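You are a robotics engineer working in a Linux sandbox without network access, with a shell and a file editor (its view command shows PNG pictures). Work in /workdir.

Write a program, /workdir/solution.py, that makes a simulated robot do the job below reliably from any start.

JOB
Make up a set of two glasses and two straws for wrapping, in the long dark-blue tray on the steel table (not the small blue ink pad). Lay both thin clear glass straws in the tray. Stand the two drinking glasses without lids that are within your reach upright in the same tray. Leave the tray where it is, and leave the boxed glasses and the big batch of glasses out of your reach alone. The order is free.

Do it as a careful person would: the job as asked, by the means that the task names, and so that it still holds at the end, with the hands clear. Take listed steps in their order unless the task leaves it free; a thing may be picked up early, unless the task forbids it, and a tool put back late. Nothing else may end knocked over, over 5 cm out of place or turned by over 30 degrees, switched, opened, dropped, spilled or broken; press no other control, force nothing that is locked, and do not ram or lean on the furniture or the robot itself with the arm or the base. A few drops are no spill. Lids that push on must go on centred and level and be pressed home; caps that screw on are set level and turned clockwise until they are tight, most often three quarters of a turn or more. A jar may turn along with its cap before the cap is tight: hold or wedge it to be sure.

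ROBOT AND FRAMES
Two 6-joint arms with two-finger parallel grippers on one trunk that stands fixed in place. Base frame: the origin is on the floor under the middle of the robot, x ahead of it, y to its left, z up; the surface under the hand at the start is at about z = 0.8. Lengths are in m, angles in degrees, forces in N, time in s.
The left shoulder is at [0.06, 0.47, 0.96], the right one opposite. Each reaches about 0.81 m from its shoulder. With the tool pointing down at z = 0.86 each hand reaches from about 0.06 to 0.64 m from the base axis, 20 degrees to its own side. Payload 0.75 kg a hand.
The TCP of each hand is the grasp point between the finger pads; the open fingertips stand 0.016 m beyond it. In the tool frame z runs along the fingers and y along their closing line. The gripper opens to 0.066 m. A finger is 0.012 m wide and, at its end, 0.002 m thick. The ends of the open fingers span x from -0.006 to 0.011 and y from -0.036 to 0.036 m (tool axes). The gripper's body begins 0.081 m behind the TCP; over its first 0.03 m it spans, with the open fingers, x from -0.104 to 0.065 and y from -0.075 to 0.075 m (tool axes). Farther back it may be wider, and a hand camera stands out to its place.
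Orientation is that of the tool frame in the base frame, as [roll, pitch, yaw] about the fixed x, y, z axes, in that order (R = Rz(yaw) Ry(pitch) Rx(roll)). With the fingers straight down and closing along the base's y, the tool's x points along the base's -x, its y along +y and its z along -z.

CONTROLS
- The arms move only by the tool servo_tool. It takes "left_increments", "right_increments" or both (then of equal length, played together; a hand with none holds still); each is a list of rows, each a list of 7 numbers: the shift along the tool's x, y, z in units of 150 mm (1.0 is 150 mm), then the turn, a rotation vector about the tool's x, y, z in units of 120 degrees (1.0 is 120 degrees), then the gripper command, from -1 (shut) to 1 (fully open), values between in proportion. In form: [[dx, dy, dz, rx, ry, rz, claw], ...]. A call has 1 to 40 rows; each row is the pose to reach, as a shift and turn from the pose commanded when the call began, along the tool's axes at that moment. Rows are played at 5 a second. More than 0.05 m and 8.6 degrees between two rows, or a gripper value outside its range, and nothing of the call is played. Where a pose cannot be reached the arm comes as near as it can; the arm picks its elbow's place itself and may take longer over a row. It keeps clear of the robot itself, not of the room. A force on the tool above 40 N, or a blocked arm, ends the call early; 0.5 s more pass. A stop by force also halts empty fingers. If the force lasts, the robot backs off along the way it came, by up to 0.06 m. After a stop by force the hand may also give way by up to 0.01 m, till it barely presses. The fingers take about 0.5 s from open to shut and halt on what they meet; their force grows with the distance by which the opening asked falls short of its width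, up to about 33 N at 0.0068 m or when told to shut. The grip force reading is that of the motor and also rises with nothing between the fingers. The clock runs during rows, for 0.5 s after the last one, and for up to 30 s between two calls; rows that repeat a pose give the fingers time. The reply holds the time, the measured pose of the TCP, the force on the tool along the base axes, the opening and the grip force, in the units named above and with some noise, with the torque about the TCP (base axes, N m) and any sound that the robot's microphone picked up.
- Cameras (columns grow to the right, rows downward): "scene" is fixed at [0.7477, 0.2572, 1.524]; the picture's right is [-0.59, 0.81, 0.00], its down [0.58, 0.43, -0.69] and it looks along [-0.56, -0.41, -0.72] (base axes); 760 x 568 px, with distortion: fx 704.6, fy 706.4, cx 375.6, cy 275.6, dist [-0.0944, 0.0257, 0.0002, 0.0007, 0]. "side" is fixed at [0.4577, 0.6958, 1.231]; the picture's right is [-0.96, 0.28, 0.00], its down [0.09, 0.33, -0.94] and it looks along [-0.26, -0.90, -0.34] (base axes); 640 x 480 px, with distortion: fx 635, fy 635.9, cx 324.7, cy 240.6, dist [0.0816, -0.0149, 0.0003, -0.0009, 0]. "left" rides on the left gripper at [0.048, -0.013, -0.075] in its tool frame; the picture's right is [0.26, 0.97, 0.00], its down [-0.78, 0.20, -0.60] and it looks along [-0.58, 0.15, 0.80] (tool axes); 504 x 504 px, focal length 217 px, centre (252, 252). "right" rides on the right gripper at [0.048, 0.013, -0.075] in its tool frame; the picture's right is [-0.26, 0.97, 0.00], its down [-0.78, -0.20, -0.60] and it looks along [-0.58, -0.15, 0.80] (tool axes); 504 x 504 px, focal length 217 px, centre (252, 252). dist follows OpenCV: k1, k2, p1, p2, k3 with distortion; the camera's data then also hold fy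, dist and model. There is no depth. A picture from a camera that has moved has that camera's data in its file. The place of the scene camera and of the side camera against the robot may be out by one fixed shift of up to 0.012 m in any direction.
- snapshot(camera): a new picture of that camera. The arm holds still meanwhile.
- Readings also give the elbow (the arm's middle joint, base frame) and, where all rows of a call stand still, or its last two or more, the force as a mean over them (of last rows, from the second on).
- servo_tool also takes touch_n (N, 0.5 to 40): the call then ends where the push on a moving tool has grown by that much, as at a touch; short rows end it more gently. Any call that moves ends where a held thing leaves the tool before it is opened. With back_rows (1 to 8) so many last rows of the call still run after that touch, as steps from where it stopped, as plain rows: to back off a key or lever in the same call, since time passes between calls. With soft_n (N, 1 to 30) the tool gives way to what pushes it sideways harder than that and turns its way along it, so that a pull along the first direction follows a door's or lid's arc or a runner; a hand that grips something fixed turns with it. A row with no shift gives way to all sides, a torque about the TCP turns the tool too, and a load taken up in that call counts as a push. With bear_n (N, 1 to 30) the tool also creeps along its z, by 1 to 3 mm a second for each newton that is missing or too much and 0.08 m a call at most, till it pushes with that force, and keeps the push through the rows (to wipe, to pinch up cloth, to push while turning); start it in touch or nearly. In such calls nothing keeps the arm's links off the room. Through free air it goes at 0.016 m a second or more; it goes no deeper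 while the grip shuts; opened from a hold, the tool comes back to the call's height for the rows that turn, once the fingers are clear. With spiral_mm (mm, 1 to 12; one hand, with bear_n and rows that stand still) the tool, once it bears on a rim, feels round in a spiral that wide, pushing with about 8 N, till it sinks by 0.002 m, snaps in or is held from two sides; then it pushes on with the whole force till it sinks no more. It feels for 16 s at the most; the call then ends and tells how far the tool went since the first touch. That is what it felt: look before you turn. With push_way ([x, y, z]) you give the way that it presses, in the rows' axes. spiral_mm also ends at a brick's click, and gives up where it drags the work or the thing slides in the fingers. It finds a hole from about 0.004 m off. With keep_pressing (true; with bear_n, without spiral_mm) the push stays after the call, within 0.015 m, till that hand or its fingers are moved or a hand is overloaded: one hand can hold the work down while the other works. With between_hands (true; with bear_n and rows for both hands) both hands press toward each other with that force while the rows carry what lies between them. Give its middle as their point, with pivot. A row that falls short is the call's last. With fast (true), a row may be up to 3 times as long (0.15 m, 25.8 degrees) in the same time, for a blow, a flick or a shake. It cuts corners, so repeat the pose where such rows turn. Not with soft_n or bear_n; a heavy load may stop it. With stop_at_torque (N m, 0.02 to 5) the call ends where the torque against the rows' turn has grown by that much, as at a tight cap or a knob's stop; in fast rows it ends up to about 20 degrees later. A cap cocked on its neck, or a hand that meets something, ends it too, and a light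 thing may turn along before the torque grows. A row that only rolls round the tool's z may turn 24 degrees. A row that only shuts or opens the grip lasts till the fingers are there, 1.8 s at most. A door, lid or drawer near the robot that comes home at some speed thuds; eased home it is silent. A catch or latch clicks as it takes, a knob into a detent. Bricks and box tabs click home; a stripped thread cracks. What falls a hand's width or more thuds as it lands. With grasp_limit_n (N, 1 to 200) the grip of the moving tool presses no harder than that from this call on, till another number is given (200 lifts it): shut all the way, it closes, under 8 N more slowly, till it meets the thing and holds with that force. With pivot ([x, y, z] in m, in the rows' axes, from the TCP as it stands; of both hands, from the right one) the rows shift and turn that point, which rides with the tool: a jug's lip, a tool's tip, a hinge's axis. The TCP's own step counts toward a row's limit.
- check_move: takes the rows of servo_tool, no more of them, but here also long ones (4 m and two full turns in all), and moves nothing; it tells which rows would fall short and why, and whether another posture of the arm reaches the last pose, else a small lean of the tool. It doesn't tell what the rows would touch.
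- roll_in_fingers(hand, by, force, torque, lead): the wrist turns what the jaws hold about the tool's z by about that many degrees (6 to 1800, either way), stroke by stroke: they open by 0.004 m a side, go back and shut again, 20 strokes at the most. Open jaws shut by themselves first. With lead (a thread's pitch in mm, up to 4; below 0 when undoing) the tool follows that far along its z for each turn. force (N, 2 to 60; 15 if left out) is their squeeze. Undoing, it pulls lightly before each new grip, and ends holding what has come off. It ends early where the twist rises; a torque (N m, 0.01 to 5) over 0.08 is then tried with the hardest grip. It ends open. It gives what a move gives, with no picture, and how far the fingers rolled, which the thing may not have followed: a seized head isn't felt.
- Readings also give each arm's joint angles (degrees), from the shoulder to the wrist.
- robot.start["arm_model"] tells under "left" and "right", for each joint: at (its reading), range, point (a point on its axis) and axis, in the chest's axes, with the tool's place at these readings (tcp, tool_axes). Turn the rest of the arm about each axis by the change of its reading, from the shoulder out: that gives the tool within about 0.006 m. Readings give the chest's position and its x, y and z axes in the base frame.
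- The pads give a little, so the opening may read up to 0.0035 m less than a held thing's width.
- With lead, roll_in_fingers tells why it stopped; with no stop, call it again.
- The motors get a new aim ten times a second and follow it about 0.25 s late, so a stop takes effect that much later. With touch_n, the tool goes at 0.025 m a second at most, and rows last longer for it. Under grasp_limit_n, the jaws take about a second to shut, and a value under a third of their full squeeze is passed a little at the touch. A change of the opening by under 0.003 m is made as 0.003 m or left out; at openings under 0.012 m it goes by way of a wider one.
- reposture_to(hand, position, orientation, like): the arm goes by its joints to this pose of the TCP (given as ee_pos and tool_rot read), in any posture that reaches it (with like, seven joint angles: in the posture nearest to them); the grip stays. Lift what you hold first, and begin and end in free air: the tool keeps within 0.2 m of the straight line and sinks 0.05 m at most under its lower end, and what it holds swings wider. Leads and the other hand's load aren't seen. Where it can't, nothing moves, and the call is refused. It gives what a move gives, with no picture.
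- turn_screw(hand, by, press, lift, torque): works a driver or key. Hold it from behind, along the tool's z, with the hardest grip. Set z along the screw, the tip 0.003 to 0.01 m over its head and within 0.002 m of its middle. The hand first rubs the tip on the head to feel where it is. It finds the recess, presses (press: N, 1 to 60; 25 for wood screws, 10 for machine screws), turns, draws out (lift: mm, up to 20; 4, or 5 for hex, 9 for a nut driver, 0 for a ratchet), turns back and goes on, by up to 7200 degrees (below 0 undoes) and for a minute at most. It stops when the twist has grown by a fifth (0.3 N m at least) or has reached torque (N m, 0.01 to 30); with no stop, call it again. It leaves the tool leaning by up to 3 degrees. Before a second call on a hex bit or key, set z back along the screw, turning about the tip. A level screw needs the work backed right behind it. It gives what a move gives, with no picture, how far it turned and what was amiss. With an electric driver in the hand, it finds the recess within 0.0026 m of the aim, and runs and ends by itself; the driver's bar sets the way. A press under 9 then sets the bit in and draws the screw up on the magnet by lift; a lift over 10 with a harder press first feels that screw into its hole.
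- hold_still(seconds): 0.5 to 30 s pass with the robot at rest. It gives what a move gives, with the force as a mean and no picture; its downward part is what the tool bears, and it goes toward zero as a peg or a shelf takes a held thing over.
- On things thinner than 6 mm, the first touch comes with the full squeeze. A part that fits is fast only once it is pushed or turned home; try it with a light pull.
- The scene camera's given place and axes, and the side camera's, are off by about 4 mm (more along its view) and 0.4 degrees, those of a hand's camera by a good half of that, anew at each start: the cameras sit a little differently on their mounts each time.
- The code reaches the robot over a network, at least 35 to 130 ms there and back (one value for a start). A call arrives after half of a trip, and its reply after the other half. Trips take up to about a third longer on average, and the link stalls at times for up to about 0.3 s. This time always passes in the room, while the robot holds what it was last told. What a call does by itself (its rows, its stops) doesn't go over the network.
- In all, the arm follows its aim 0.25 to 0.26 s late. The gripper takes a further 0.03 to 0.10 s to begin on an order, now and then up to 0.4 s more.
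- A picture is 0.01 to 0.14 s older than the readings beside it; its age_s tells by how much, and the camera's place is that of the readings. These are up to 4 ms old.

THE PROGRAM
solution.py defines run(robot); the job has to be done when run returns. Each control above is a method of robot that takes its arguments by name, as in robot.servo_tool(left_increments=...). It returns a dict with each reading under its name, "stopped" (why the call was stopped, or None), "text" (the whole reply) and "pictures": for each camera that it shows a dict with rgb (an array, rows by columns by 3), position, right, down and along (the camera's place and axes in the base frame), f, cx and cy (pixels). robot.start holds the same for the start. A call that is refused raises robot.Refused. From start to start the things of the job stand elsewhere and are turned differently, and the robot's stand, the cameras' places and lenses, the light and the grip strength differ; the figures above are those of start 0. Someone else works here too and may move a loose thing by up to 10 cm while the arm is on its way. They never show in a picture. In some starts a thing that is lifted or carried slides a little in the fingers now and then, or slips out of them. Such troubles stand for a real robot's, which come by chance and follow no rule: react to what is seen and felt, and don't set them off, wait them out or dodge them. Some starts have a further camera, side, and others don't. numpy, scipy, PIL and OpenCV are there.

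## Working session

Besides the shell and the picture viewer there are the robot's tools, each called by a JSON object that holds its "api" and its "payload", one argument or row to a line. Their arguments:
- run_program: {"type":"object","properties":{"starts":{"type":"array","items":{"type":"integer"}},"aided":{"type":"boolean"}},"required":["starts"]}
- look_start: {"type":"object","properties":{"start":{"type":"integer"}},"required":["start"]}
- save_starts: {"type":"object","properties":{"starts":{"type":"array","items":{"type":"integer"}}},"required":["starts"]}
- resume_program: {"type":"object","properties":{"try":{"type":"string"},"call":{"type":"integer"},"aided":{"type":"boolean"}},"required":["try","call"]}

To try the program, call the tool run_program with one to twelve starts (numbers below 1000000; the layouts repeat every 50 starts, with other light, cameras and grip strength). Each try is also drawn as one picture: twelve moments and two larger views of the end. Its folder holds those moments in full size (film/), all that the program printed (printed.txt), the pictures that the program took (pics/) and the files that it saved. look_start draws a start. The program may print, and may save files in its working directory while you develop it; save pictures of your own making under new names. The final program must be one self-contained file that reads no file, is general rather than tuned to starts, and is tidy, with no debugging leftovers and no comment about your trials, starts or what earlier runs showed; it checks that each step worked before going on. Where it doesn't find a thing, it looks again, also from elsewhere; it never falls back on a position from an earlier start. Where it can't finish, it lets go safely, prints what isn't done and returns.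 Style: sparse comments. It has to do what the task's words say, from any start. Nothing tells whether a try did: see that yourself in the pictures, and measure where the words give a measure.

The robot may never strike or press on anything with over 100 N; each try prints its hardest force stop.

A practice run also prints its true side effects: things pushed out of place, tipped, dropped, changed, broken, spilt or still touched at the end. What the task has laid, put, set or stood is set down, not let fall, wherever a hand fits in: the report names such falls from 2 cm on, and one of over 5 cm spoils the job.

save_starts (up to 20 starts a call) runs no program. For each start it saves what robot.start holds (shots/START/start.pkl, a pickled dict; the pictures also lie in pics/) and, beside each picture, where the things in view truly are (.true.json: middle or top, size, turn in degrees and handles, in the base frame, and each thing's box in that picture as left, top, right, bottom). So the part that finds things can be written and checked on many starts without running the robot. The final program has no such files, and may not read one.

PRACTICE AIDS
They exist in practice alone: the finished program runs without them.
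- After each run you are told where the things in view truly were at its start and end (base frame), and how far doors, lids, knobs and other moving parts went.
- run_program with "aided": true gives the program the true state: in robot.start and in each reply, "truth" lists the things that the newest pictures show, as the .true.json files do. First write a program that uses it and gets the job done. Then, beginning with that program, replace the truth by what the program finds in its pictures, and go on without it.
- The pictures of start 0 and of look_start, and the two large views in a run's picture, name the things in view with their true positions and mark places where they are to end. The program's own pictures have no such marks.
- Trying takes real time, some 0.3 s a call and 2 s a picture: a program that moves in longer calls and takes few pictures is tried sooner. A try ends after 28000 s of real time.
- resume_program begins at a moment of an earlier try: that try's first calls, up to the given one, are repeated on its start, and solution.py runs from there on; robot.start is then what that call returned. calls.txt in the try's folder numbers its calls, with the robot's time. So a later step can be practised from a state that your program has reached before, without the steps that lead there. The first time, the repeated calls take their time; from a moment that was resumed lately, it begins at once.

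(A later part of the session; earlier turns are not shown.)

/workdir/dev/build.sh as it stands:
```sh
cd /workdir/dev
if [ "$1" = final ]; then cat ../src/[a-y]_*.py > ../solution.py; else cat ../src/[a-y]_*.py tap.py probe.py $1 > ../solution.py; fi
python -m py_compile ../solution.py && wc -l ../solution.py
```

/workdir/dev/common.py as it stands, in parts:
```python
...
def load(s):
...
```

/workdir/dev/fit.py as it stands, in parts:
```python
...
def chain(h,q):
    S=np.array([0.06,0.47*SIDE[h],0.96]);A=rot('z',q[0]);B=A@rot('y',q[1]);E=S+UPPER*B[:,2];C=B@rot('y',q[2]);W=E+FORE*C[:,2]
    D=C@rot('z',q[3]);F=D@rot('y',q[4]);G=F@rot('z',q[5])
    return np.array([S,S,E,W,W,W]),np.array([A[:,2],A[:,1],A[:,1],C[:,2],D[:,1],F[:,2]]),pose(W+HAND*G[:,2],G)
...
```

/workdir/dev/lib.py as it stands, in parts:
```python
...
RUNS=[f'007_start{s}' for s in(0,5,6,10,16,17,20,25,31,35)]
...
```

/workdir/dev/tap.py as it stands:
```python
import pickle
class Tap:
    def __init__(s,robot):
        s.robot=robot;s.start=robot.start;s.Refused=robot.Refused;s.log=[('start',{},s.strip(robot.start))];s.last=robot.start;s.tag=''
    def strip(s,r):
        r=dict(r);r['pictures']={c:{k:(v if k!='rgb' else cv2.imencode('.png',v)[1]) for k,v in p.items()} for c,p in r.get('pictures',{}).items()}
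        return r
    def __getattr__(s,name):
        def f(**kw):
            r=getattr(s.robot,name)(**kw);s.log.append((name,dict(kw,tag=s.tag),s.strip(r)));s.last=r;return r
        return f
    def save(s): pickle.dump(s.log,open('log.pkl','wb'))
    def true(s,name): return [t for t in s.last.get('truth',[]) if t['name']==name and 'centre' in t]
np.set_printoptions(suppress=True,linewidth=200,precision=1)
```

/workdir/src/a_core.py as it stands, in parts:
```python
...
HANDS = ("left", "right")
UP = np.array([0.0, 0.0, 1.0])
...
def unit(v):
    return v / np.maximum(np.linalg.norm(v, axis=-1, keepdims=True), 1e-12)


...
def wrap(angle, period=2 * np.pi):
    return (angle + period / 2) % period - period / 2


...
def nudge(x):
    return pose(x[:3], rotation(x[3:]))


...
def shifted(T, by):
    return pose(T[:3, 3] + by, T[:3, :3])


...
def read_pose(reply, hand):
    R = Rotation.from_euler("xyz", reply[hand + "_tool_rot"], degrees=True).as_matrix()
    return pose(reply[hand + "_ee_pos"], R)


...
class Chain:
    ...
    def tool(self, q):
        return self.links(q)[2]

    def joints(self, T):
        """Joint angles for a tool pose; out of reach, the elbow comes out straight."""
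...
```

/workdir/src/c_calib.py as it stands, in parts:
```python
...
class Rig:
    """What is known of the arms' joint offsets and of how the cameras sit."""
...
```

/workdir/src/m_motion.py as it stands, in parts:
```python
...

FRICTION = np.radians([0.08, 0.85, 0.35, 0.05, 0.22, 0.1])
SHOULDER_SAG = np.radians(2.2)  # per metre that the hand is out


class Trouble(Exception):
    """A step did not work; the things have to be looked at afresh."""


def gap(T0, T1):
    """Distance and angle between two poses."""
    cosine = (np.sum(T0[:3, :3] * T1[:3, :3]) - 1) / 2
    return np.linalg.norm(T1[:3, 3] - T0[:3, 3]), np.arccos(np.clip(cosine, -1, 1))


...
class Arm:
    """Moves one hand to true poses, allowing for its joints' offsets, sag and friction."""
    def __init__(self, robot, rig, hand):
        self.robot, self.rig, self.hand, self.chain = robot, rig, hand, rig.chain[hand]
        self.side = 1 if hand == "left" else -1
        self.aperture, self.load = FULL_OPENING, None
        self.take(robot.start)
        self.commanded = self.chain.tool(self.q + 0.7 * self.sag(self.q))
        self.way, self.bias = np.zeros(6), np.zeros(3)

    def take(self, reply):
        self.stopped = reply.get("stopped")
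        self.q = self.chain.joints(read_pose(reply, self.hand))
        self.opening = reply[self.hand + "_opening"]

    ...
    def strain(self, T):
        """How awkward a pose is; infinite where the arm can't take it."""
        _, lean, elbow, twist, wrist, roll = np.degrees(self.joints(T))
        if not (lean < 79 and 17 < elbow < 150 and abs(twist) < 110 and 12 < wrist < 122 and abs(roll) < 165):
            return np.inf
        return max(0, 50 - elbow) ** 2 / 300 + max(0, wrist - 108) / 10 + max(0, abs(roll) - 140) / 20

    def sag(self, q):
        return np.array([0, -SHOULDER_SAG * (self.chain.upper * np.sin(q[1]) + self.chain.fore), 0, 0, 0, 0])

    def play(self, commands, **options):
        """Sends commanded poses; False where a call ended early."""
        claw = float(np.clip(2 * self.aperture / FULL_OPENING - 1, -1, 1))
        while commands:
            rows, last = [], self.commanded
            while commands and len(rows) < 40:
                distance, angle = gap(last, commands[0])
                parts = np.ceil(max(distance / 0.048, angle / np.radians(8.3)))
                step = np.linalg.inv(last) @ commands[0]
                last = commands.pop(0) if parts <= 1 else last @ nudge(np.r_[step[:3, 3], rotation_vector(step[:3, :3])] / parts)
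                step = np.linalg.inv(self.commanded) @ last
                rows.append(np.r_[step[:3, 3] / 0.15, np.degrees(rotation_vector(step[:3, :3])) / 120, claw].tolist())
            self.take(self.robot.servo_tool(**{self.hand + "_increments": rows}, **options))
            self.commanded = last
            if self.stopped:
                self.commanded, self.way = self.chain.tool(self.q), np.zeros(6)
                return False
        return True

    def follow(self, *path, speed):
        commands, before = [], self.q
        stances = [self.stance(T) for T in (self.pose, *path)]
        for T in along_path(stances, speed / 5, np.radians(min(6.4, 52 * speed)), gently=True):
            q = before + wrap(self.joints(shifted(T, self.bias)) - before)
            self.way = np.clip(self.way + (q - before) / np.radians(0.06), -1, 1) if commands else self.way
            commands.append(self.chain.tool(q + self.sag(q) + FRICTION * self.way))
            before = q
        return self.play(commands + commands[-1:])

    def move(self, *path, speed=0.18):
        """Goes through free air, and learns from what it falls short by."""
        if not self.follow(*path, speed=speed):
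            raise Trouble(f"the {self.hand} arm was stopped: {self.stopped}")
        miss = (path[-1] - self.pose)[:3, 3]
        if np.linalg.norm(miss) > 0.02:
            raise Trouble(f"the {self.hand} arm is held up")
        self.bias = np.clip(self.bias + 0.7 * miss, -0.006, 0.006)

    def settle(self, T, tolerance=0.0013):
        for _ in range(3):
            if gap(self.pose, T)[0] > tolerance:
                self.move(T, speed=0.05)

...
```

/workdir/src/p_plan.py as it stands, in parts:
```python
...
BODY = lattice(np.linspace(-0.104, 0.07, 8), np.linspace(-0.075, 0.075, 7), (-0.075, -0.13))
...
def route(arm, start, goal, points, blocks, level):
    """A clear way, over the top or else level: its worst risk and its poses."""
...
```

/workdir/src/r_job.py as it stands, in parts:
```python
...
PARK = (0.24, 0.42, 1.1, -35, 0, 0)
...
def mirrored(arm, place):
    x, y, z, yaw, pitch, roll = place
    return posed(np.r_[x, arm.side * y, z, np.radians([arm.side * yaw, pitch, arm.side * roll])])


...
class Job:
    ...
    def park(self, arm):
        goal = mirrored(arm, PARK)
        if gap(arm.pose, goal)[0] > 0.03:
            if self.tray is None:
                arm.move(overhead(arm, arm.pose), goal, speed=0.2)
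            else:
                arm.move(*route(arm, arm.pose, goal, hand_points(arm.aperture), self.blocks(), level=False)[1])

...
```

View /workdir/dev/sheet.jpg

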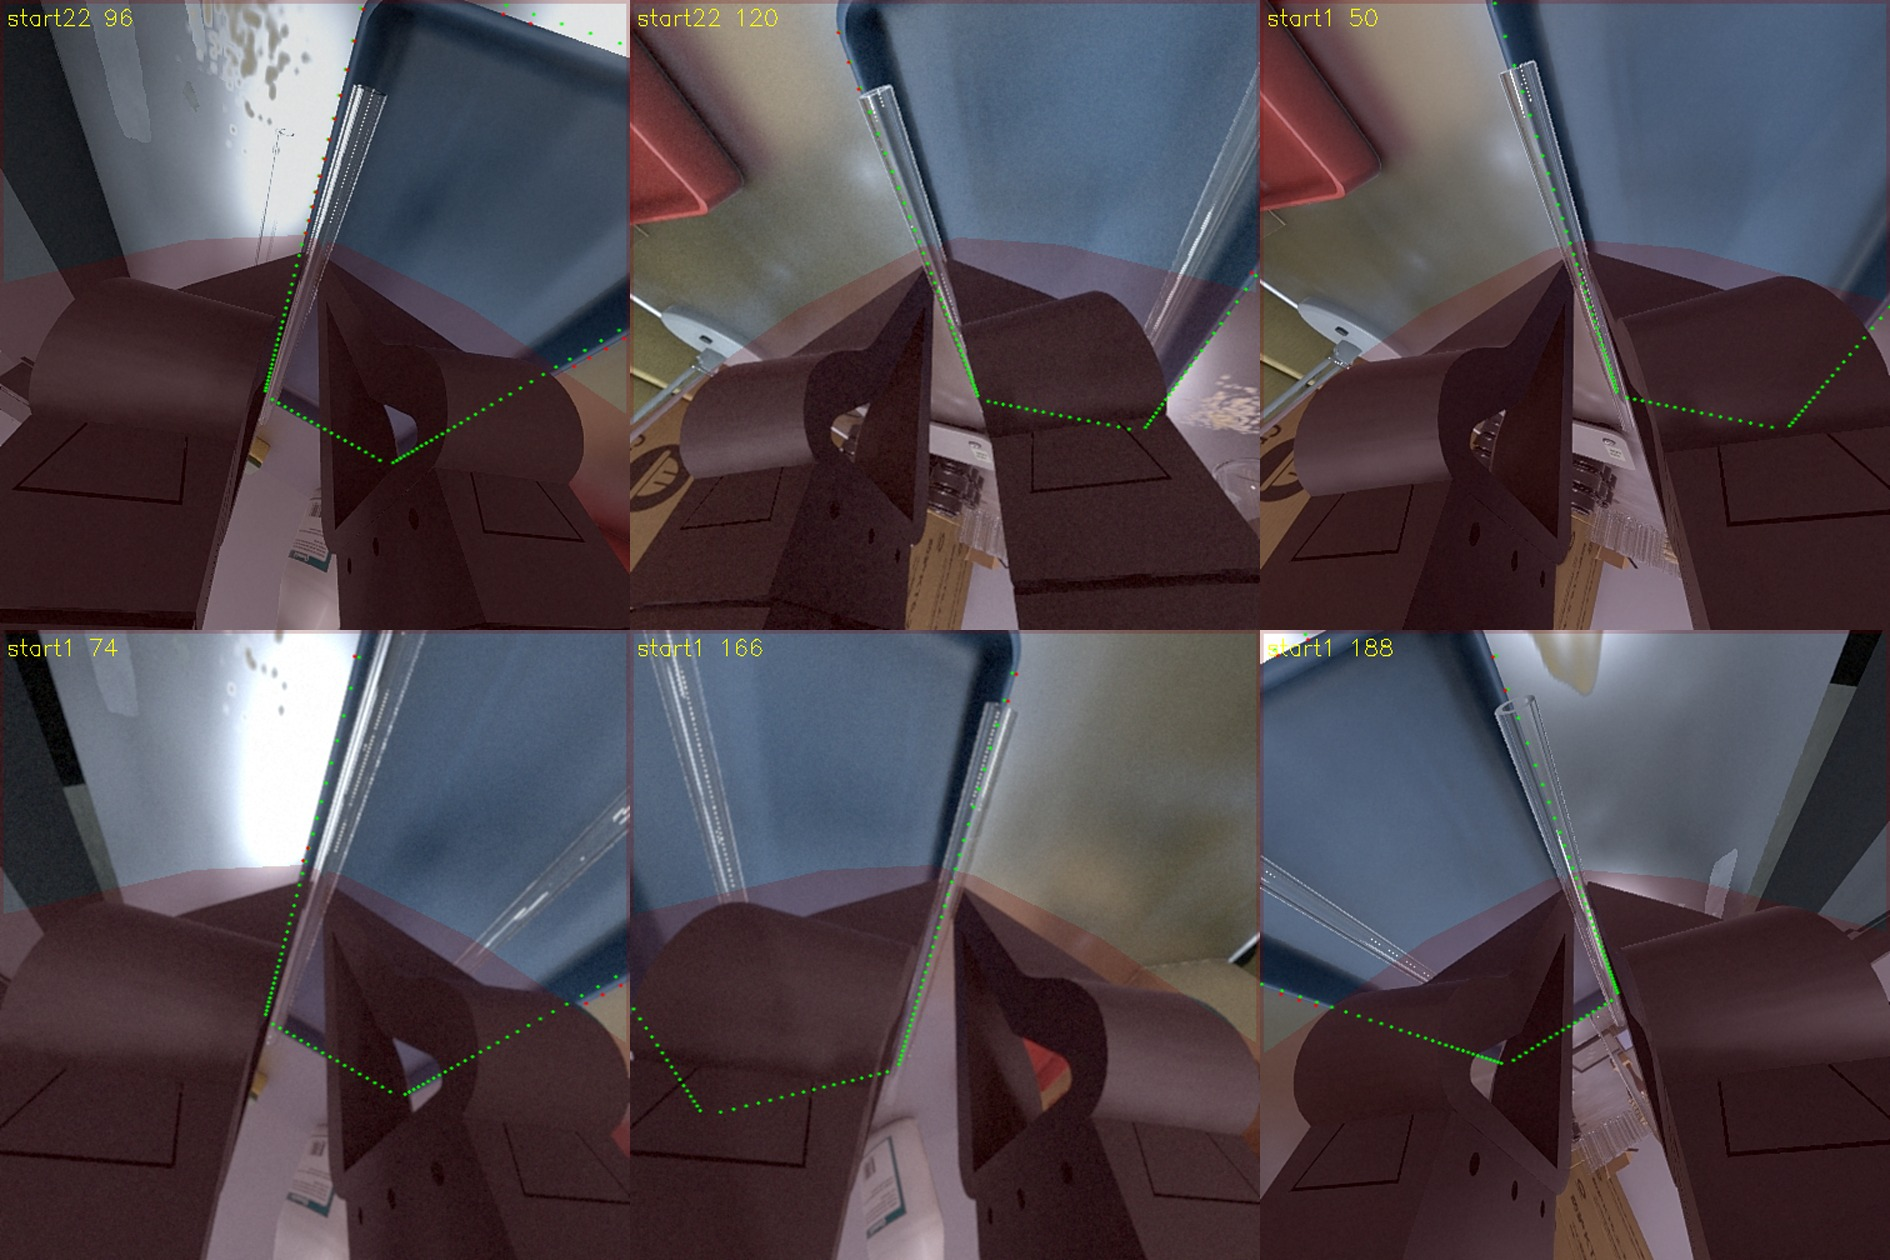

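```bash
cd /workdir/dev; cat > fr.py <<'E'
from lib import *
np.set_printoptions(precision=2)
class Fake:
    def __init__(s,d):s.start=d
def moves(run,h):
    log=pickle.load(open(f'/workdir/runs/{run}/log.pkl','rb'));rig=Rig(log[0][2]);a=Arm(Fake(log[0][2]),rig,h);C=a.commanded;q=a.q;out=[]
    for i,(n,kw,r) in enumerate(log):
        if h+'_increments' not in kw:continue
        Q=[a.chain.joints(C)]+[a.chain.joints(C@nudge(np.r_[np.array(w[:3])*.15,np.radians(np.array(w[3:6])*120)])) for w in kw[h+'_increments']]
        w=kw[h+'_increments'][-1];C=C@nudge(np.r_[np.array(w[:3])*.15,np.radians(np.array(w[3:6])*120)])
        q1=a.chain.joints(read_pose(r,h))
        out.append(dict(i=i,Q=np.array(Q),q0=q,q=q1,res=wrap(Q[-1]-q1-a.sag(q1)),stop=r['stopped'],z=r[h+'_ee_pos'][2],op=r[h+'_opening'],tag=kw.get('tag')));q=q1
        if r['stopped']:C=a.chain.tool(q1)
    return out
if __name__=='__main__':
  if sys.argv[1:]:
    for m in moves(*sys.argv[1:3]):
        print(m['i'],len(m['Q'])-1,'z',m['z'],'moved',np.degrees(wrap(m['q']-m['q0']))[:5],'res',np.degrees(m['res']),'q',np.degrees(m['q'][1:3]).round())
  else:
   for run in RUNS+['009_start1','009_start22']:
    for h in HANDS:
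        M=[m for m in moves(run,h) if m['z']>.95 and len(m['Q'])>5 and not m['stop']];o=''
        for j in range(6):
            d=np.array([np.sign(wrap(m['Q'][-2,j]-m['Q'][-5,j])) for m in M]);ok=np.array([abs(wrap(m['Q'][-2,j]-m['Q'][-6,j]))>.02 and (np.diff(m['Q'][-7:-1,j])*k>0).all() for m,k in zip(M,d)])
            r=np.degrees([m['res'][j] for m in M])[ok];d=d[ok]
            if len(set(d))<2:o+=' |       -        ';continue
            x=np.linalg.lstsq(np.c_[np.ones(len(d)),d],r,rcond=None)[0];o+=f' |{x[0]:5.2f}{x[1]:5.2f} ±{np.std(r-x[0]-x[1]*d):.2f}'
        print(f'{run[4:]:8}',h[0],o)
E
python fr.py; python fr.py 009_start1 right | head -60
```

```text
start0   l  |-0.06 0.10 ±0.18 | 0.19 0.66 ±0.26 |-0.09 0.14 ±0.29 |-0.06 0.29 ±0.14 | 0.04 0.26 ±0.18 |-0.13 0.17 ±0.19
start0   r  | 0.09 0.15 ±0.14 | 0.06 0.89 ±0.30 |-0.21 0.45 ±0.29 |-0.00 0.22 ±0.16 | 0.09 0.22 ±0.29 | 0.08 0.24 ±0.13
start5   l  |-0.21 0.12 ±0.23 | 0.06 1.06 ±0.24 |-0.15 0.60 ±0.23 |-0.11 0.43 ±0.15 | 0.03 0.22 ±0.17 |-0.11 0.16 ±0.29
start5   r  | 0.10 0.09 ±0.23 | 0.32 0.65 ±0.38 |-0.22 0.21 ±0.36 |-0.23-0.03 ±0.12 | 0.13 0.22 ±0.27 | 0.08 0.23 ±0.26
start6   l  | 0.06 0.11 ±0.07 | 0.13 0.71 ±0.31 |-0.12 0.21 ±0.23 |-0.08 0.10 ±0.22 | 0.04 0.01 ±0.16 | 0.19 0.24 ±0.18
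start6   r  | 0.25 0.07 ±0.32 | 0.28 0.78 ±0.29 |-0.37 0.40 ±0.34 |-0.05 0.23 ±0.17 | 0.27 0.24 ±0.19 | 0.13 0.09 ±0.36
start10  l  |-0.07 0.01 ±0.09 | 0.23 0.91 ±0.34 |-0.36 0.57 ±0.18 |-0.03 0.15 ±0.18 | 0.07 0.21 ±0.19 |-0.05 0.06 ±0.15
start10  r  | 0.12 0.23 ±0.24 | 0.19 0.89 ±0.37 |-0.33 0.64 ±0.28 |-0.13 0.26 ±0.09 | 0.13 0.20 ±0.36 | 0.12 0.11 ±0.34
start16  l  |-0.11 0.08 ±0.17 | 0.22 0.88 ±0.31 |-0.29 0.41 ±0.21 |-0.08 0.23 ±0.20 | 0.11 0.21 ±0.19 | 0.02 0.03 ±0.15
start16  r  | 0.06 0.05 ±0.23 | 0.20 0.83 ±0.36 |-0.14 0.33 ±0.28 | 0.02 0.22 ±0.18 | 0.01 0.30 ±0.18 | 0.05 0.18 ±0.21
start17  l  |-0.02-0.02 ±0.18 | 0.19 0.79 ±0.31 |-0.14 0.40 ±0.18 |-0.10 0.08 ±0.24 |-0.05 0.17 ±0.14 |-0.05 0.10 ±0.28
start17  r  | 0.02 0.13 ±0.11 | 0.17 0.79 ±0.25 |-0.20 0.23 ±0.17 |-0.03 0.21 ±0.14 | 0.17 0.15 ±0.08 | 0.02 0.30 ±0.14
start20  l  |-0.04 0.02 ±0.16 | 0.09 0.82 ±0.28 |-0.14 0.36 ±0.17 |-0.07 0.16 ±0.18 | 0.03 0.22 ±0.19 | 0.00 0.15 ±0.20
start20  r  | 0.18-0.08 ±0.32 | 0.27 0.87 ±0.37 |-0.35 0.41 ±0.29 |-0.16 0.01 ±0.28 | 0.07 0.25 ±0.19 | 0.16 0.12 ±0.35
start25  l  | 0.06 0.17 ±0.09 | 0.15 0.72 ±0.34 |-0.32 0.47 ±0.11 |-0.43 0.32 ±0.12 | 0.14 0.16 ±0.08 | 0.08 0.16 ±0.14
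start25  r  | 0.17-0.04 ±0.34 | 0.30 0.80 ±0.20 |-0.38 0.30 ±0.23 |-0.07 0.14 ±0.29 | 0.20 0.17 ±0.15 | 0.03 0.07 ±0.29
start31  l  | 0.02 0.08 ±0.24 | 0.06 0.83 ±0.26 |-0.08 0.34 ±0.24 |-0.01 0.10 ±0.24 | 0.06 0.18 ±0.17 |-0.02 0.20 ±0.29
start31  r  | 0.11 0.07 ±0.20 | 0.33 0.82 ±0.26 |-0.32 0.29 ±0.17 | 0.14 0.17 ±0.18 | 0.19 0.24 ±0.20 |-0.01 0.10 ±0.18
start35  l  |-0.14 0.13 ±0.27 | 0.13 0.79 ±0.32 |-0.18 0.37 ±0.32 | 0.00 0.19 ±0.12 | 0.02 0.24 ±0.19 |-0.17 0.04 ±0.21
start35  r  | 0.10 0.02 ±0.26 | 0.25 0.69 ±0.19 |-0.18 0.25 ±0.18 |-0.02 0.24 ±0.18 | 0.12 0.29 ±0.17 | 0.06 0.05 ±0.26
start1   l  |-0.01 0.07 ±0.23 | 0.14 0.73 ±0.26 |-0.14 0.26 ±0.22 | 0.04 0.16 ±0.17 |-0.01 0.25 ±0.23 |-0.01 0.20 ±0.20
start1   r  | 0.01 0.01 ±0.19 | 0.18 0.86 ±0.29 |-0.16 0.38 ±0.21 |-0.06 0.16 ±0.20 |-0.00 0.32 ±0.18 | 0.01 0.11 ±0.24
start22  l  |-0.36-0.33 ±0.49 | 0.92 0.81 ±0.60 |-0.62 0.28 ±0.38 | 0.30 0.01 ±0.51 | 0.39 0.24 ±0.28 |-0.03-0.18 ±0.56
start22  r  |-0.86 1.28 ±4.47 |-1.53 2.22 ±8.10 | 2.51 2.65 ±14.34 | 4.35 4.90 ±9.56 |-4.29 4.52 ±12.47 | 0.27 0.12 ±0.28
2 12 z 1.1005 moved [-45.27 -51.58  50.72   0.02  -0.17] res [ 0.05 -0.32  0.11 -0.25  0.36 -0.02] q [-21. 101.]
22 15 z 1.0404 moved [ 43.62  -4.98  20.81 -13.97 -46.4 ] res [ 0.2   0.84  0.11 -0.29 -0.12  0.22] q [-26. 122.]
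24 14 z 1.0494 moved [ -6.    59.11 -69.81   3.35  45.1 ] res [ 0.19  1.19 -0.84 -0.36  0.58 -0.22] q [33. 52.]
26 14 z 1.0309 moved [ 10.88 -10.15  22.5  -13.3    0.47] res [ 0.06  1.22  0.13 -0.12  0.49  0.18] q [23. 74.]
28 6 z 1.0291 moved [ 16.39 -14.64  21.4   -7.56  -6.04] res [ 0.01 -1.01  0.62 -0.3  -0.27  0.16] q [ 8. 96.]
30 15 z 1.031 moved [-10.45  35.95 -53.75   0.88  -6.88] res [ 0.05  0.9  -0.08 -0.37 -0.13  0.19] q [44. 42.]
32 20 z 1.0268 moved [-26.85 -21.25  33.06  53.8  -21.95] res [ 0.03 -1.1   0.35  0.04 -0.41  0.33] q [23. 75.]
34 7 z 1.051 moved [ 25.46 -18.11  18.83 -28.93 -13.97] res [-0.04 -0.81  0.27  0.27 -0.09 -0.26] q [ 5. 94.]
36 18 z 1.0307 moved [-31.76  11.05  -9.63  35.59  22.72] res [-0.09  1.04 -0.62 -0.06  0.31 -0.04] q [16. 84.]
38 11 z 1.0998 moved [-21.13 -36.93  16.7  -29.73  26.73] res [-0.07 -0.22 -0.12 -0.45  0.55 -0.06] q [-21. 101.]
39 21 z 0.8508 moved [ 41.93  72.47 -41.23  10.02 -40.65] res [-0.03  1.11  0.43 -0.08 -0.34 -0.04] q [51. 60.]
41 2 z 0.8465 moved [ 0.05  0.41  0.07 -0.01 -0.14] res [ 0.04  1.06  0.13 -0.01 -0.31 -0.13] q [52. 60.]
42 2 z 0.8455 moved [ 0.05  0.12 -0.03 -0.05  0.  ] res [ 0.06  1.07 -0.23  0.01 -0.06  0.01] q [52. 60.]
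43 2 z 0.8468 moved [ 0.    0.07 -0.38 -0.05  0.18] res [ 0.09  1.09 -0.32  0.03  0.13  0.12] q [52. 59.]
44 5 z 0.8335 moved [ 0.03  1.53 -0.17  0.03 -1.17] res [ 0.11  0.86  0.59  0.11 -0.74  0.22] q [53. 59.]
45 6 z 0.822 moved [ 0.04  0.84  0.83  0.03 -2.01] res [ 0.11  1.02  0.66  0.2  -0.62 -0.09] q [54. 60.]
46 6 z 0.822 moved [ 0.26 -0.09  0.21  0.32 -0.2 ] res [-0.15  1.11  0.44 -0.12 -0.42 -0.04] q [54. 60.]
47 6 z 0.8512 moved [-0.17 -2.17 -2.06 -0.66  5.02] res [-0.14 -1.58 -0.09  0.13  0.04 -0.25] q [52. 58.]
49 20 z 0.8636 moved [-10.66   7.42 -14.02 -16.63  -7.44] res [-0.16  0.98 -0.29 -0.15 -0.15  0.1 ] q [59. 44.]
51 2 z 0.8493 moved [ 0.19  0.21  2.18 -0.01 -1.45] res [ 0.07 -0.44  0.65 -0.47 -0.54  0.28] q [60. 46.]
52 2 z 0.8488 moved [ 0.09 -0.04  0.12 -0.11  0.14] res [ 0.08 -0.92  0.34 -0.3   0.04  0.12] q [60. 46.]
53 2 z 0.849 moved [ 0.   -0.05  0.05 -0.   -0.01] res [ 0.14 -0.84  0.21 -0.31  0.1   0.17] q [60. 46.]
54 5 z 0.8407 moved [ 0.26  0.07  1.71 -0.54 -2.42] res [ 0.09  0.88  0.53 -0.41 -0.53  0.48] q [60. 48.]
55 2 z 0.8356 moved [ 0.01  0.45  0.11 -0.04 -0.42] res [-0.05  0.9   0.48 -0.41 -0.66  0.41] q [60. 48.]
56 2 z 0.8342 moved [ 0.01  0.18 -0.06 -0.02 -0.11] res [-0.21  0.94  0.39 -0.33 -0.63  0.22] q [60. 48.]
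57 2 z 0.8337 moved [-0.27  0.13 -0.15  0.14 -0.01] res [-0.09  0.9   0.42 -0.39 -0.62  0.36] q [60. 48.]
59 5 z 0.8251 moved [-0.02  0.7   0.48  0.01 -1.53] res [-0.03  1.21  0.39 -0.7  -0.5   0.82] q [61. 48.]
60 4 z 0.8242 moved [ 0.01  0.06  0.14 -0.18 -0.44] res [-0.04  1.15  0.25 -0.52 -0.06  0.42] q [61. 49.]
61 7 z 0.8604 moved [-0.01 -2.72 -2.32  0.67  6.15] res [-0.03 -1.38 -0.69 -0.05  0.22 -0.1 ] q [58. 46.]
63 20 z 1.1078 moved [-32.98 -79.16  52.83  11.5   46.91] res [-0.23 -0.45  0.08 -0.1   0.39 -0.29] q [-21.  99.]
99 17 z 1.0433 moved [ 39.26  -3.42  20.49  -5.68 -48.63] res [-0.28  0.82  0.16  0.25 -0.13 -0.43] q [-24. 120.]
101 12 z 1.0514 moved [  0.1   55.39 -66.23  -4.42  44.28] res [ 0.08  0.77 -0.38 -0.35  0.27 -0.31] q [31. 53.]
103 13 z 1.0274 moved [ 13.87  -7.57  17.96 -11.18   1.33] res [-0.11  0.94  0.03 -0.06  0.09  0.08] q [24. 71.]
105 8 z 1.0252 moved [  7.55 -18.02  25.32  -7.01  -3.33] res [-0.11 -0.93  0.46 -0.07  0.38  0.14] q [ 6. 97.]
107 13 z 1.029 moved [ -3.65  37.87 -55.18   0.78 -11.76] res [-0.    1.06 -0.5   0.02  0.16 -0.1 ] q [43. 41.]
109 23 z 1.0363 moved [-30.74 -19.52  32.25  51.12 -22.93] res [ 0.11 -1.14  0.28 -0.05 -0.57  0.62] q [24. 74.]
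111 7 z 1.0496 moved [ 31.17 -10.07   9.78 -44.64  -5.35] res [ 0.06  0.69 -0.48 -0.15 -0.02  0.03] q [14. 83.]
113 20 z 1.0428 moved [-36.08   2.67  -2.81  46.36  23.18] res [-0.03  1.06 -0.67  0.01  0.27  0.01] q [17. 81.]
115 11 z 1.1034 moved [-21.1  -38.05  19.73 -25.08  22.46] res [-0.24 -0.22 -0.03 -0.44  0.41 -0.27] q [-21. 100.]
138 15 z 1.0429 moved [ 41.52 -15.46  25.06  -9.58 -39.81] res [-0.28 -0.33  0.28  0.08 -0.37 -0.24] q [-37. 125.]
140 13 z 1.0501 moved [ -1.88  70.48 -75.13  -1.9   43.45] res [ 0.17  1.24 -0.8  -0.43  0.35 -0.4 ] q [34. 50.]
142 15 z 1.025 moved [  3.85  -9.8   23.16 -14.07  -2.17] res [-0.04  1.13  0.   -0.13  0.49  0.01] q [24. 74.]
144 6 z 1.0249 moved [ 18.68 -20.41  26.87  -4.77  -5.03] res [ 0.05 -0.51  0.34 -0.23  0.15  0.1 ] q [  3. 100.]
146 15 z 1.025 moved [ -5.52  45.3  -66.25  -3.59   0.19] res [ 0.22  1.11 -0.62 -0.25  0.25  0.17] q [49. 34.]
148 21 z 1.0376 moved [-29.68 -23.9   39.66  62.67 -37.02] res [-0.19 -1.27  0.54  0.43 -0.39 -0.37] q [25. 74.]
150 8 z 1.053 moved [ 32.63 -28.36  28.42 -47.08  -8.38] res [-0.   -0.71  0.29  0.    0.08  0.01] q [ -4. 102.]
152 20 z 1.0418 moved [-40.02  12.78 -10.92  47.28  21.52] res [-0.07  0.94 -0.3   0.21 -0.19 -0.29] q [ 9. 91.]
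154 11 z 1.1016 moved [-20.54 -30.42   9.36 -28.87  27.25] res [ 0.71 -0.46 -0.01 -0.54  0.19  0.67] q [-21. 101.]
179 20 z 0.854 moved [ 30.06  79.96 -53.3   16.07 -39.85] res [ 0.14  1.24 -0.04 -0.26 -0.39  0.34] q [59. 47.]
181 2 z 0.8523 moved [ 0.05  0.16 -0.   -0.07 -0.11] res [ 0.17  1.07  0.27 -0.14 -0.58  0.22] q [59. 47.]
182 5 z 0.8366 moved [ 0.1   1.22  0.82  0.31 -2.26] res [ 0.1   1.01  0.49 -0.08 -0.44 -0.03] q [60. 48.]
183 6 z 0.8293 moved [-0.06  0.61  0.41  0.63 -1.19] res [ 0.14  1.21  1.07 -0.36 -0.96 -0.04] q [61. 49.]
184 6 z 0.8292 moved [ 0.29 -0.23  0.56 -0.06 -1.01] res [-0.14  1.45  0.51 -0.31  0.04 -0.5 ] q [60. 49.]
185 6 z 0.8538 moved [-0.2  -1.69 -2.03 -1.15  5.34] res [-0.11 -1.55 -0.04 -0.11 -0.19 -0.11] q [59. 47.]
187 8 z 0.8732 moved [ -4.37   7.73 -15.37  13.01  23.43] res [-0.16  1.01 -0.21  0.26  0.17 -0.27] q [66. 32.]
189 9 z 0.8596 moved [  4.24  -8.15  15.03 -13.04 -22.56] res [ 0.18 -1.69  0.52 -0.24 -0.49  0.1 ] q [58. 47.]
190 9 z 0.8294 moved [ 0.15  1.99  2.34  0.52 -5.39] res [ 0.03  1.21  0.47  0.27 -0.36 -0.45] q [60. 49.]
191 4 z 0.8293 moved [-0.04  0.    0.05  0.12 -0.09] res [ 0.06  1.21  0.42  0.15 -0.27 -0.33] q [60. 49.]
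192 8 z 0.8656 moved [ 0.06 -2.35 -2.9  -1.13  5.91] res [-0.   -1.79 -0.07  0.1  -0.02 -0.16] q [58. 46.]
```

```bash
cd /workdir/dev; python fr.py 009_start22 right | tail -14;python fr.py 009_start22 left | sed -n 15,24p; python - <<'E'
import pickle
log=pickle.load(open('/workdir/runs/009_start22/log.pkl','rb'))
for i in (45,153,155):print(i,log[i][0],log[i][2]['text'][:900]);print()
import collections
for i,(n,kw,r) in enumerate(log):
    if n=='servo_tool' and ('short' in r['text'] or 'reach' in r['text']):print(i,r['text'][:300])
E
```

```text
116 6 z 0.8156 moved [-0.14  0.01  0.04 -0.34 -0.48] res [ 0.28  1.12  0.82 -0.4  -0.32  0.44] q [47. 75.]
117 6 z 0.8452 moved [-0.13 -2.86 -1.35 -0.11  5.27] res [ 0.41 -1.36 -0.18 -0.76  0.11  0.39] q [44. 73.]
119 10 z 0.8574 moved [ -3.33  10.41 -18.56 -20.47  -4.44] res [-0.13  0.35  0.74 -0.8  -1.13  0.19] q [54. 55.]
121 12 z 0.8561 moved [  3.53 -10.89  17.08  20.06   6.21] res [ 0.31 -1.46  1.09 -0.38 -0.21  0.12] q [43. 72.]
122 10 z 0.8185 moved [-0.01  3.32  2.17  0.68 -5.89] res [ 0.32  0.82  0.94 -0.56 -0.65 -0.02] q [47. 74.]
123 4 z 0.8183 moved [ 0.   -0.    0.04  0.05  0.11] res [ 0.31  0.83  0.9  -0.61 -0.76  0.11] q [47. 74.]
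124 8 z 0.8602 moved [-0.11 -3.8  -2.2   0.02  6.58] res [ 0.04 -1.4  -0.09 -0.62 -0.09  0.66] q [43. 72.]
125 19 z 1.0988 moved [-41.51 -63.93  28.88  -6.71  42.74] res [ 0.6  -0.81 -0.23 -0.8   0.47  0.41] q [-21. 101.]
145 15 z 1.0416 moved [ 43.19 -15.75  24.8   -9.97 -39.59] res [ 0.37 -0.69  0.48 -0.28 -0.14 -0.27] q [-37. 126.]
147 13 z 1.0503 moved [ -2.37  70.77 -75.34  -1.41  43.54] res [ 0.75  0.5   0.22 -0.86 -0.09 -0.08] q [34. 50.]
149 15 z 1.0333 moved [  4.17 -10.06  23.07 -13.8   -2.01] res [ 0.43  0.64  0.94 -0.75  0.19  0.39] q [24. 73.]
151 6 z 1.0348 moved [ 18.79 -20.46  27.06  -5.09  -5.38] res [ 0.41 -0.88  0.98 -0.51  0.26  0.37] q [  4. 100.]
153 15 z 1.0325 moved [ -5.78  44.87 -65.22  -3.56  -0.04] res [ 0.57  0.64  0.2  -0.65 -0.12  0.46] q [48. 35.]
155 20 z 1.0301 moved [ -7.64  14.52 -31.66  15.15  23.05] res [-21.86 -39.39  71.6   47.49 -60.42  36.44] q [63.  4.]
44 6 z 0.8185 moved [-0.26  0.01  0.07 -0.73 -0.12] res [ 0.31  1.44  0.37  0.16 -0.51  0.41] q [44. 80.]
45 6 z 0.848 moved [ 0.41 -2.88 -1.57  1.11  5.48] res [-0.02 -1.19 -0.25 -0.33 -0.15 -0.18] q [41. 78.]
46 4 z 0.8484 moved [-0.03 -0.1   0.13  0.04 -0.39] res [ 0.03  1.2  -0.13 -0.04  0.39  0.05] q [41. 79.]
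47 8 z 0.8936 moved [ 0.02 -4.31 -2.2   0.38  6.01] res [ 0.01 -0.32 -0.67  0.07  0.48 -0.39] q [36. 76.]
48 18 z 1.0978 moved [ 48.94 -59.47  25.91   3.84  41.39] res [-2.06  0.91 -1.3   1.46  0.43 -1.86] q [-23. 102.]
51 15 z 1.0419 moved [-49.28   3.32  16.29  23.29 -48.09] res [-0.09  1.86 -0.46  0.01  0.39  0.3 ] q [-20. 119.]
53 13 z 1.057 moved [ 11.93  47.59 -60.83 -13.4   47.55] res [-0.34  2.29 -1.18  0.71  0.79  0.22] q [28. 58.]
55 13 z 1.0307 moved [-8.82 -7.69 20.52 16.91 -1.97] res [-0.21  2.23 -0.54  0.52  1.03  0.01] q [20. 78.]
57 6 z 1.0329 moved [-17.03  -7.92  11.98   6.41  -3.3 ] res [ 0.02  0.42 -0.21 -0.05  0.09  0.39] q [12. 90.]
59 17 z 1.0381 moved [  5.23  26.65 -40.78  -0.9   -5.73] res [-0.14  2.15 -0.9   0.14  0.36  0.12] q [39. 50.]
45 servo_tool clock: 90.3
left_ee_pos: [0.275, 0.026, 0.848]
left_tool_rot: [179.0, 9.7, 90.3]
left_ft_force: [-4.5, 8.5, -2.0]
left_ft_torque: [-0.3, -0.19, 0.0]
left_opening: 0.0
left_gripper_force: 18.3
left_joint angles: [62.8, 29.5, 0.0, 89.7, 4.4, 51.7, -29.3]
left_elbow: [0.151, 0.292, 1.192]
right_ee_pos: [0.2378, -0.421, 1.1009]
right_tool_rot: [179.5, 0.4, -145.2]
right_ft_force: [3.7, 1.4, 5.0]
right_ft_torque: [-0.09, 0.4, -0.02]
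right_opening: 0.0659
right_gripper_force: 0.0
right_joint angles: [14.8, -32.5, 0.0, 111.8, 0.6, 100.5, -20.0]
right_elbow: [-0.0469, -0.4979, 1.2449]
left joints allow a turn about the tool's z of: [140.0, -200.0]
chest position: [0.0001, 0.0, 0.9601]
chest axes: [[1.0, 0.0, 0.0], [0.0, 1.0, 0.0], [0.0, 0.0, 1.0]]
stopped in row 6 (left hand): the held thing left the tool; the commanded pose is now the measured one

153 servo_tool clock: 289.0
left_ee_pos: [0.2391, 0.4209, 1.0934]
left_tool_rot: [179.4, 1.9, 147.3]
left_ft_force: [4.6, -1.5, 1.7]
left_ft_torque: [-0.07, -0.09, 0.01]
left_opening: 0.0659
left_gripper_force: 0.0
left_joint angles: [15.4, -33.7, 0.0, 114.1, -0.1, 97.7, -17.4]
left_elbow: [-0.053, 0.5009, 1.2431]
right_ee_pos: [0.3234, -0.0065, 1.0325]
right_tool_rot: [-152.2, 21.8, -145.5]
right_ft_force: [-6.7, -28.1, -9.3]
right_ft_torque: [0.3, 0.0, 0.25]
right_opening: 0.0659
right_gripper_force: 0.1
right_joint angles: [72.7, 37.2, 0.0, 46.3, -35.0, 97.1, 39.4]
right_elbow: [0.128, -0.251, 1.163]
right joints allow a turn about the tool's z of: [130.0, -210.0]
chest position: [0.0001, 0.0, 0.9601]
chest axes: [[1.0, 0.0, 0.0], [0.0, 1.0, 0.0], [0.0, 0.0, 1.0]]

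155 servo_tool clock: 290.9
left_ee_pos: [0.239, 0.4209, 1.0934]
left_tool_rot: [179.3, 1.9, 147.3]
left_ft_force: [4.5, -1.4, 1.9]
left_ft_torque: [-0.08, -0.06, 0.06]
left_opening: 0.0659
left_gripper_force: 0.2
left_joint angles: [15.4, -33.7, 0.0, 114.1, -0.1, 97.7, -17.4]
left_elbow: [-0.053, 0.5009, 1.2431]
right_ee_pos: [0.3328, -0.0226, 1.0301]
right_tool_rot: [-164.5, 10.9, -173.7]
right_ft_force: [-3.2, -5.9, 0.8]
right_ft_torque: [0.24, -0.23, 0.11]
right_opening: 0.0659
right_gripper_force: 0.0
right_joint angles: [65.1, 52.5, 0.0, 13.0, -20.0, 120.9, 50.8]
right_elbow: [0.176, -0.221, 1.095]
right hand out of reach, approached as far as the arm can: row 6 (row 6: the arm is stretched; short by 0.004 m and 7.0 degrees)
right joints allow a turn about the tool's z of: [120.0, -220.0]
chest position: [0.0001, 0.0, 0.9601]
chest axes: [[1.0, 0.0, 0.0], [0.0, 1.0, 0.0], [0.0, 0.0, 1.0]]

155 clock: 290.9
left_ee_pos: [0.239, 0.4209, 1.0934]
left_tool_rot: [179.3, 1.9, 147.3]
left_ft_force: [4.5, -1.4, 1.9]
left_ft_torque: [-0.08, -0.06, 0.06]
left_opening: 0.0659
left_gripper_force: 0.2
left_joint angles: [15.4, -33.7, 0.0, 114.1, -0.1, 97.7, -17.4]
left_elbow: [-0.053, 0.5009, 1.2431]
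```

```bash
cd /workdir/dev; ls ../runs | tr '\n' ' '; cat > fr2.py <<'E'
from fr import *
runs=sys.argv[1:] or RUNS+['009_start1']
for j in (0,1,2,3,4,5):
    X=[];Y=[];S=[];Z=[]
    for k,run in enumerate(runs):
      for h in HANDS:
        for m in moves(run,h):
            if m['stop'] or m['z']<.828 or len(m['Q'])<6 or m['op']<.006:continue
            d=np.diff(m['Q'][-6:-1,j]);s=np.sign(d[-1])
            if not (d*s>0).all() or wrap(m['q']-m['q0'])[j]*s<.01 and abs(d.sum())<.06:continue
            q=m['q'];fore=np.sin(q[1]+q[2]);hand=np.sin(q[1]+q[2]+q[4]*np.cos(q[3]));e=.306*np.sin(q[1])+.3*fore
            X.append([1,e,fore,hand,s,s*e,s*fore]);Y.append(np.degrees(m['res'][j]+(-SHOULDER_SAG*(.306*np.sin(q[1])+.3) if j==1 else 0)));S.append(2*k+(h=='left'));Z.append(len(m['Q']))
    X,Y,S=np.array(X),np.array(Y),np.array(S)
    for cols in([0,4],[0,1,4],[0,1,4,5],[0,1,2,3,4,5,6]):
        x=np.linalg.lstsq(X[:,cols],Y,rcond=None)[0];r=Y-X[:,cols]@x
        r2=np.concatenate([r[S==s]-X[S==s][:,[0,4]]@np.linalg.lstsq(X[S==s][:,[0,4]],r[S==s],rcond=None)[0] for s in set(S)])
        print(j,len(Y),cols,x,round(r.std(),2),round(r2.std(),2))
E
python fr2.py
```

```text
003_start4 004_start1 004_start2 004_start3 005_start4 006_start1 006_start4 007_start0 007_start10 007_start16 007_start17 007_start20 007_start25 007_start31 007_start35 007_start5 007_start6 008_start10 008_start6 009_start1 009_start22 0 233 [0, 4] [0.02 0.06] 0.25 0.22
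0 233 [0, 1, 4] [ 0.11 -0.27  0.06] 0.25 0.21
0 233 [0, 1, 4, 5] [ 0.12 -0.3  -0.2   0.8 ] 0.23 0.19
0 233 [0, 1, 2, 3, 4, 5, 6] [-1.23 -0.31  1.38 -0.05 -0.64  0.8   0.45] 0.23 0.19
1 255 [0, 4] [-0.7  0.7] 0.51 0.48
1 255 [0, 1, 4] [ 1.13 -4.71  1.05] 0.25 0.22
1 255 [0, 1, 4, 5] [ 0.5  -3.46  0.19  1.97] 0.21 0.16
1 255 [0, 1, 2, 3, 4, 5, 6] [-1.37 -3.37  1.91 -0.24 -0.1   1.88  0.33] 0.19 0.16
2 276 [0, 4] [-0.18  0.34] 0.29 0.25
2 276 [0, 1, 4] [-0.59  1.08  0.43] 0.27 0.23
2 276 [0, 1, 4, 5] [-0.48  0.86  0.29  0.31] 0.27 0.23
2 276 [0, 1, 2, 3, 4, 5, 6] [ 2.53  0.82 -3.07  0.09  0.63  0.24 -0.32] 0.26 0.23
3 225 [0, 4] [-0.05  0.13] 0.24 0.2
3 225 [0, 1, 4] [-0.04 -0.05  0.13] 0.24 0.2
3 225 [0, 1, 4, 5] [-0.03 -0.06  0.07  0.18] 0.24 0.2
3 225 [0, 1, 2, 3, 4, 5, 6] [-0.2  -0.06  0.18 -0.04 -0.91  0.19  0.99] 0.23 0.2
4 225 [0, 4] [0.04 0.24] 0.24 0.21
4 225 [0, 1, 4] [ 0.3  -0.8   0.24] 0.22 0.2
4 225 [0, 1, 4, 5] [ 0.31 -0.83  0.18  0.17] 0.22 0.2
4 225 [0, 1, 2, 3, 4, 5, 6] [-1.26 -0.72  1.65 -0.36  1.88  0.14 -1.77] 0.21 0.19
5 272 [0, 4] [0.01 0.14] 0.26 0.24
5 272 [0, 1, 4] [ 0.12 -0.31  0.14] 0.26 0.24
5 272 [0, 1, 4, 5] [ 0.12 -0.31 -0.01  0.43] 0.26 0.23
5 272 [0, 1, 2, 3, 4, 5, 6] [-0.62 -0.32  0.76 -0.02 -2.25  0.45  2.26] 0.25 0.23
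```

```bash
cd /workdir/src; python - <<'E'
s=open('m_motion.py').read()
s=s.replace('''FRICTION = np.radians([0.08, 0.85, 0.35, 0.05, 0.22, 0.1])
SHOULDER_SAG = np.radians(2.2)  # per metre that the hand is out
''','''# For each joint: a constant part, and a part per metre that the wrist is out from the shoulder.
FRICTION = np.radians([[0.0, 0.19, 0.29, 0.1, 0.2, 0.1], [0.3, 2.0, 0.3, 0.0, 0.1, 0.1]])
SAG = np.radians([[0.0, 0.3, 0.0, 0.0, 0.0, 0.0], [0.0, -3.3, 0.0, 0.0, 0.0, 0.0]])
''')
a=s.index('        self.commanded = self.chain.tool(self.q + 0.7');b=s.index('    def take(')
s=s[:a]+'''        self.way, self.trim = np.zeros(6), np.zeros((2, 6))
        self.commanded, self.lost = self.chain.tool(self.aim(self.q)), True

'''+s[b:]
s=s.replace('''        self.stopped = reply.get("stopped")
''','''        self.stopped = reply.get("stopped") or ("out of reach" if "out of reach" in reply["text"] else None)
''')
a=s.index('    def sag(');b=s.index('    def play(')
s=s[:a]+'''    def aim(self, q):
        """The angles to ask for so that the joints stop at q, coming the way that they are going."""
        out = np.array([1, self.chain.upper * np.sin(q[1]) + self.chain.fore * np.sin(q[1] + q[2])])
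        return q + out @ SAG + self.trim[0] + self.way * (out @ FRICTION + self.trim[1])

    def anchor(self, T):
        """Rows count from the commanded pose, which is only known roughly at first and after a stop."""
        self.way = np.zeros(6)
        T = self.chain.tool(self.aim(self.joints(T)))
        angles = Rotation.from_matrix(T[:3, :3]).as_euler("xyz", degrees=True)
        self.take(self.robot.reposture_to(hand=self.hand, position=T[:3, 3].tolist(), orientation=angles.tolist()))
        self.commanded, self.lost, self.trim[0] = T, bool(self.stopped), 0

'''+s[b:]
s=s.replace('''                self.commanded, self.way = self.chain.tool(self.q), np.zeros(6)
''','''                self.commanded, self.lost, self.way = self.chain.tool(self.q), True, np.zeros(6)
''')
s=s.replace('''            q = before + wrap(self.joints(shifted(T, self.bias)) - before)
            self.way = np.clip(self.way + (q - before) / np.radians(0.06), -1, 1) if commands else self.way
            commands.append(self.chain.tool(q + self.sag(q) + FRICTION * self.way))
''','''            q = before + wrap(self.joints(T) - before)
            self.way = np.clip(self.way + (q - before) / np.radians(0.06), -1, 1)
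            commands.append(self.chain.tool(self.aim(q)))
''')
a=s.index('        miss = (path[-1]');b=s.index('    def settle(')
s=s[:a]+'''        if gap(self.pose, path[-1])[0] > 0.025:
            raise Trouble(f"the {self.hand} arm is held up")
        miss = wrap(self.joints(path[-1]) - self.q) * (np.abs(self.way) == 1)
        self.trim = np.clip(self.trim + [0.45 * miss, 0.2 * miss * self.way], -TRIM_LIMIT, TRIM_LIMIT)

'''+s[b:]
s=s.replace('''

class Trouble''','''TRIM_LIMIT = np.radians([[1.2], [0.4]])


class Trouble''',1).replace(']])\n\nTRIM',']])\nTRIM')
open('m_motion.py','w').write(s)
E
head -12 m_motion.py; cd ../dev; cat > exp7.py <<'E'
def run(robot):
    R=Tap(robot);D=np.radians;rng=np.random.default_rng(0)
    try:
        job=Job(R)
        for a in job.arms:
            job.park(a);a.anchor(mirrored(a,PARK));print(R.last['text'][-150:],R.last['clock'],np.degrees(a.chain.joints(a.commanded)-a.q).round(2).tolist())
        for a in job.arms:
          E=[]
          for n in range(12):
            while True:
                T=mirrored(a,[rng.uniform(.24,.46),rng.uniform(-.02,.2),rng.uniform(1.02,1.04),rng.uniform(-90,0),rng.uniform(0,25),rng.uniform(-15,15)])
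                if a.strain(T)<1.3 and route(a,a.pose,T,BODY,[],False)[0]<2:break
            e=[];a.move(*route(a,a.pose,T,BODY,[],False)[1],speed=rng.choice([.1,.18]));e.append((a.pose-T)[:3,3])
            for d in(unit(rng.normal(size=3))*.005,-.025*UP):
                T=shifted(T,d);a.move(T,speed=.05);e.append((a.pose-T)[:3,3])
                for k in range(2):a.move(T,speed=.05);e.append((a.pose-T)[:3,3])
            E.append(e)
          E=np.array(E)*1000;print(a.hand,'xy',np.sqrt((E[...,:2]**2).sum(-1).mean(0)),'z',np.sqrt((E[...,2]**2).mean(0)),'max',np.linalg.norm(E,axis=-1).max(0))
          job.park(a)
    finally:R.save()
E
sh build.sh exp7.py
```

```text
# ---------------------------------------------------------------- moving the arms

# For each joint: a constant part, and a part per metre that the wrist is out from the shoulder.
FRICTION = np.radians([[0.0, 0.19, 0.29, 0.1, 0.2, 0.1], [0.3, 2.0, 0.3, 0.0, 0.1, 0.1]])
SAG = np.radians([[0.0, 0.3, 0.0, 0.0, 0.0, 0.0], [0.0, -3.3, 0.0, 0.0, 0.0, 0.0]])
TRIM_LIMIT = np.radians([[1.2], [0.4]])


class Trouble(Exception):
    """A step did not work; the things have to be looked at afresh."""


1342 ../solution.py
```

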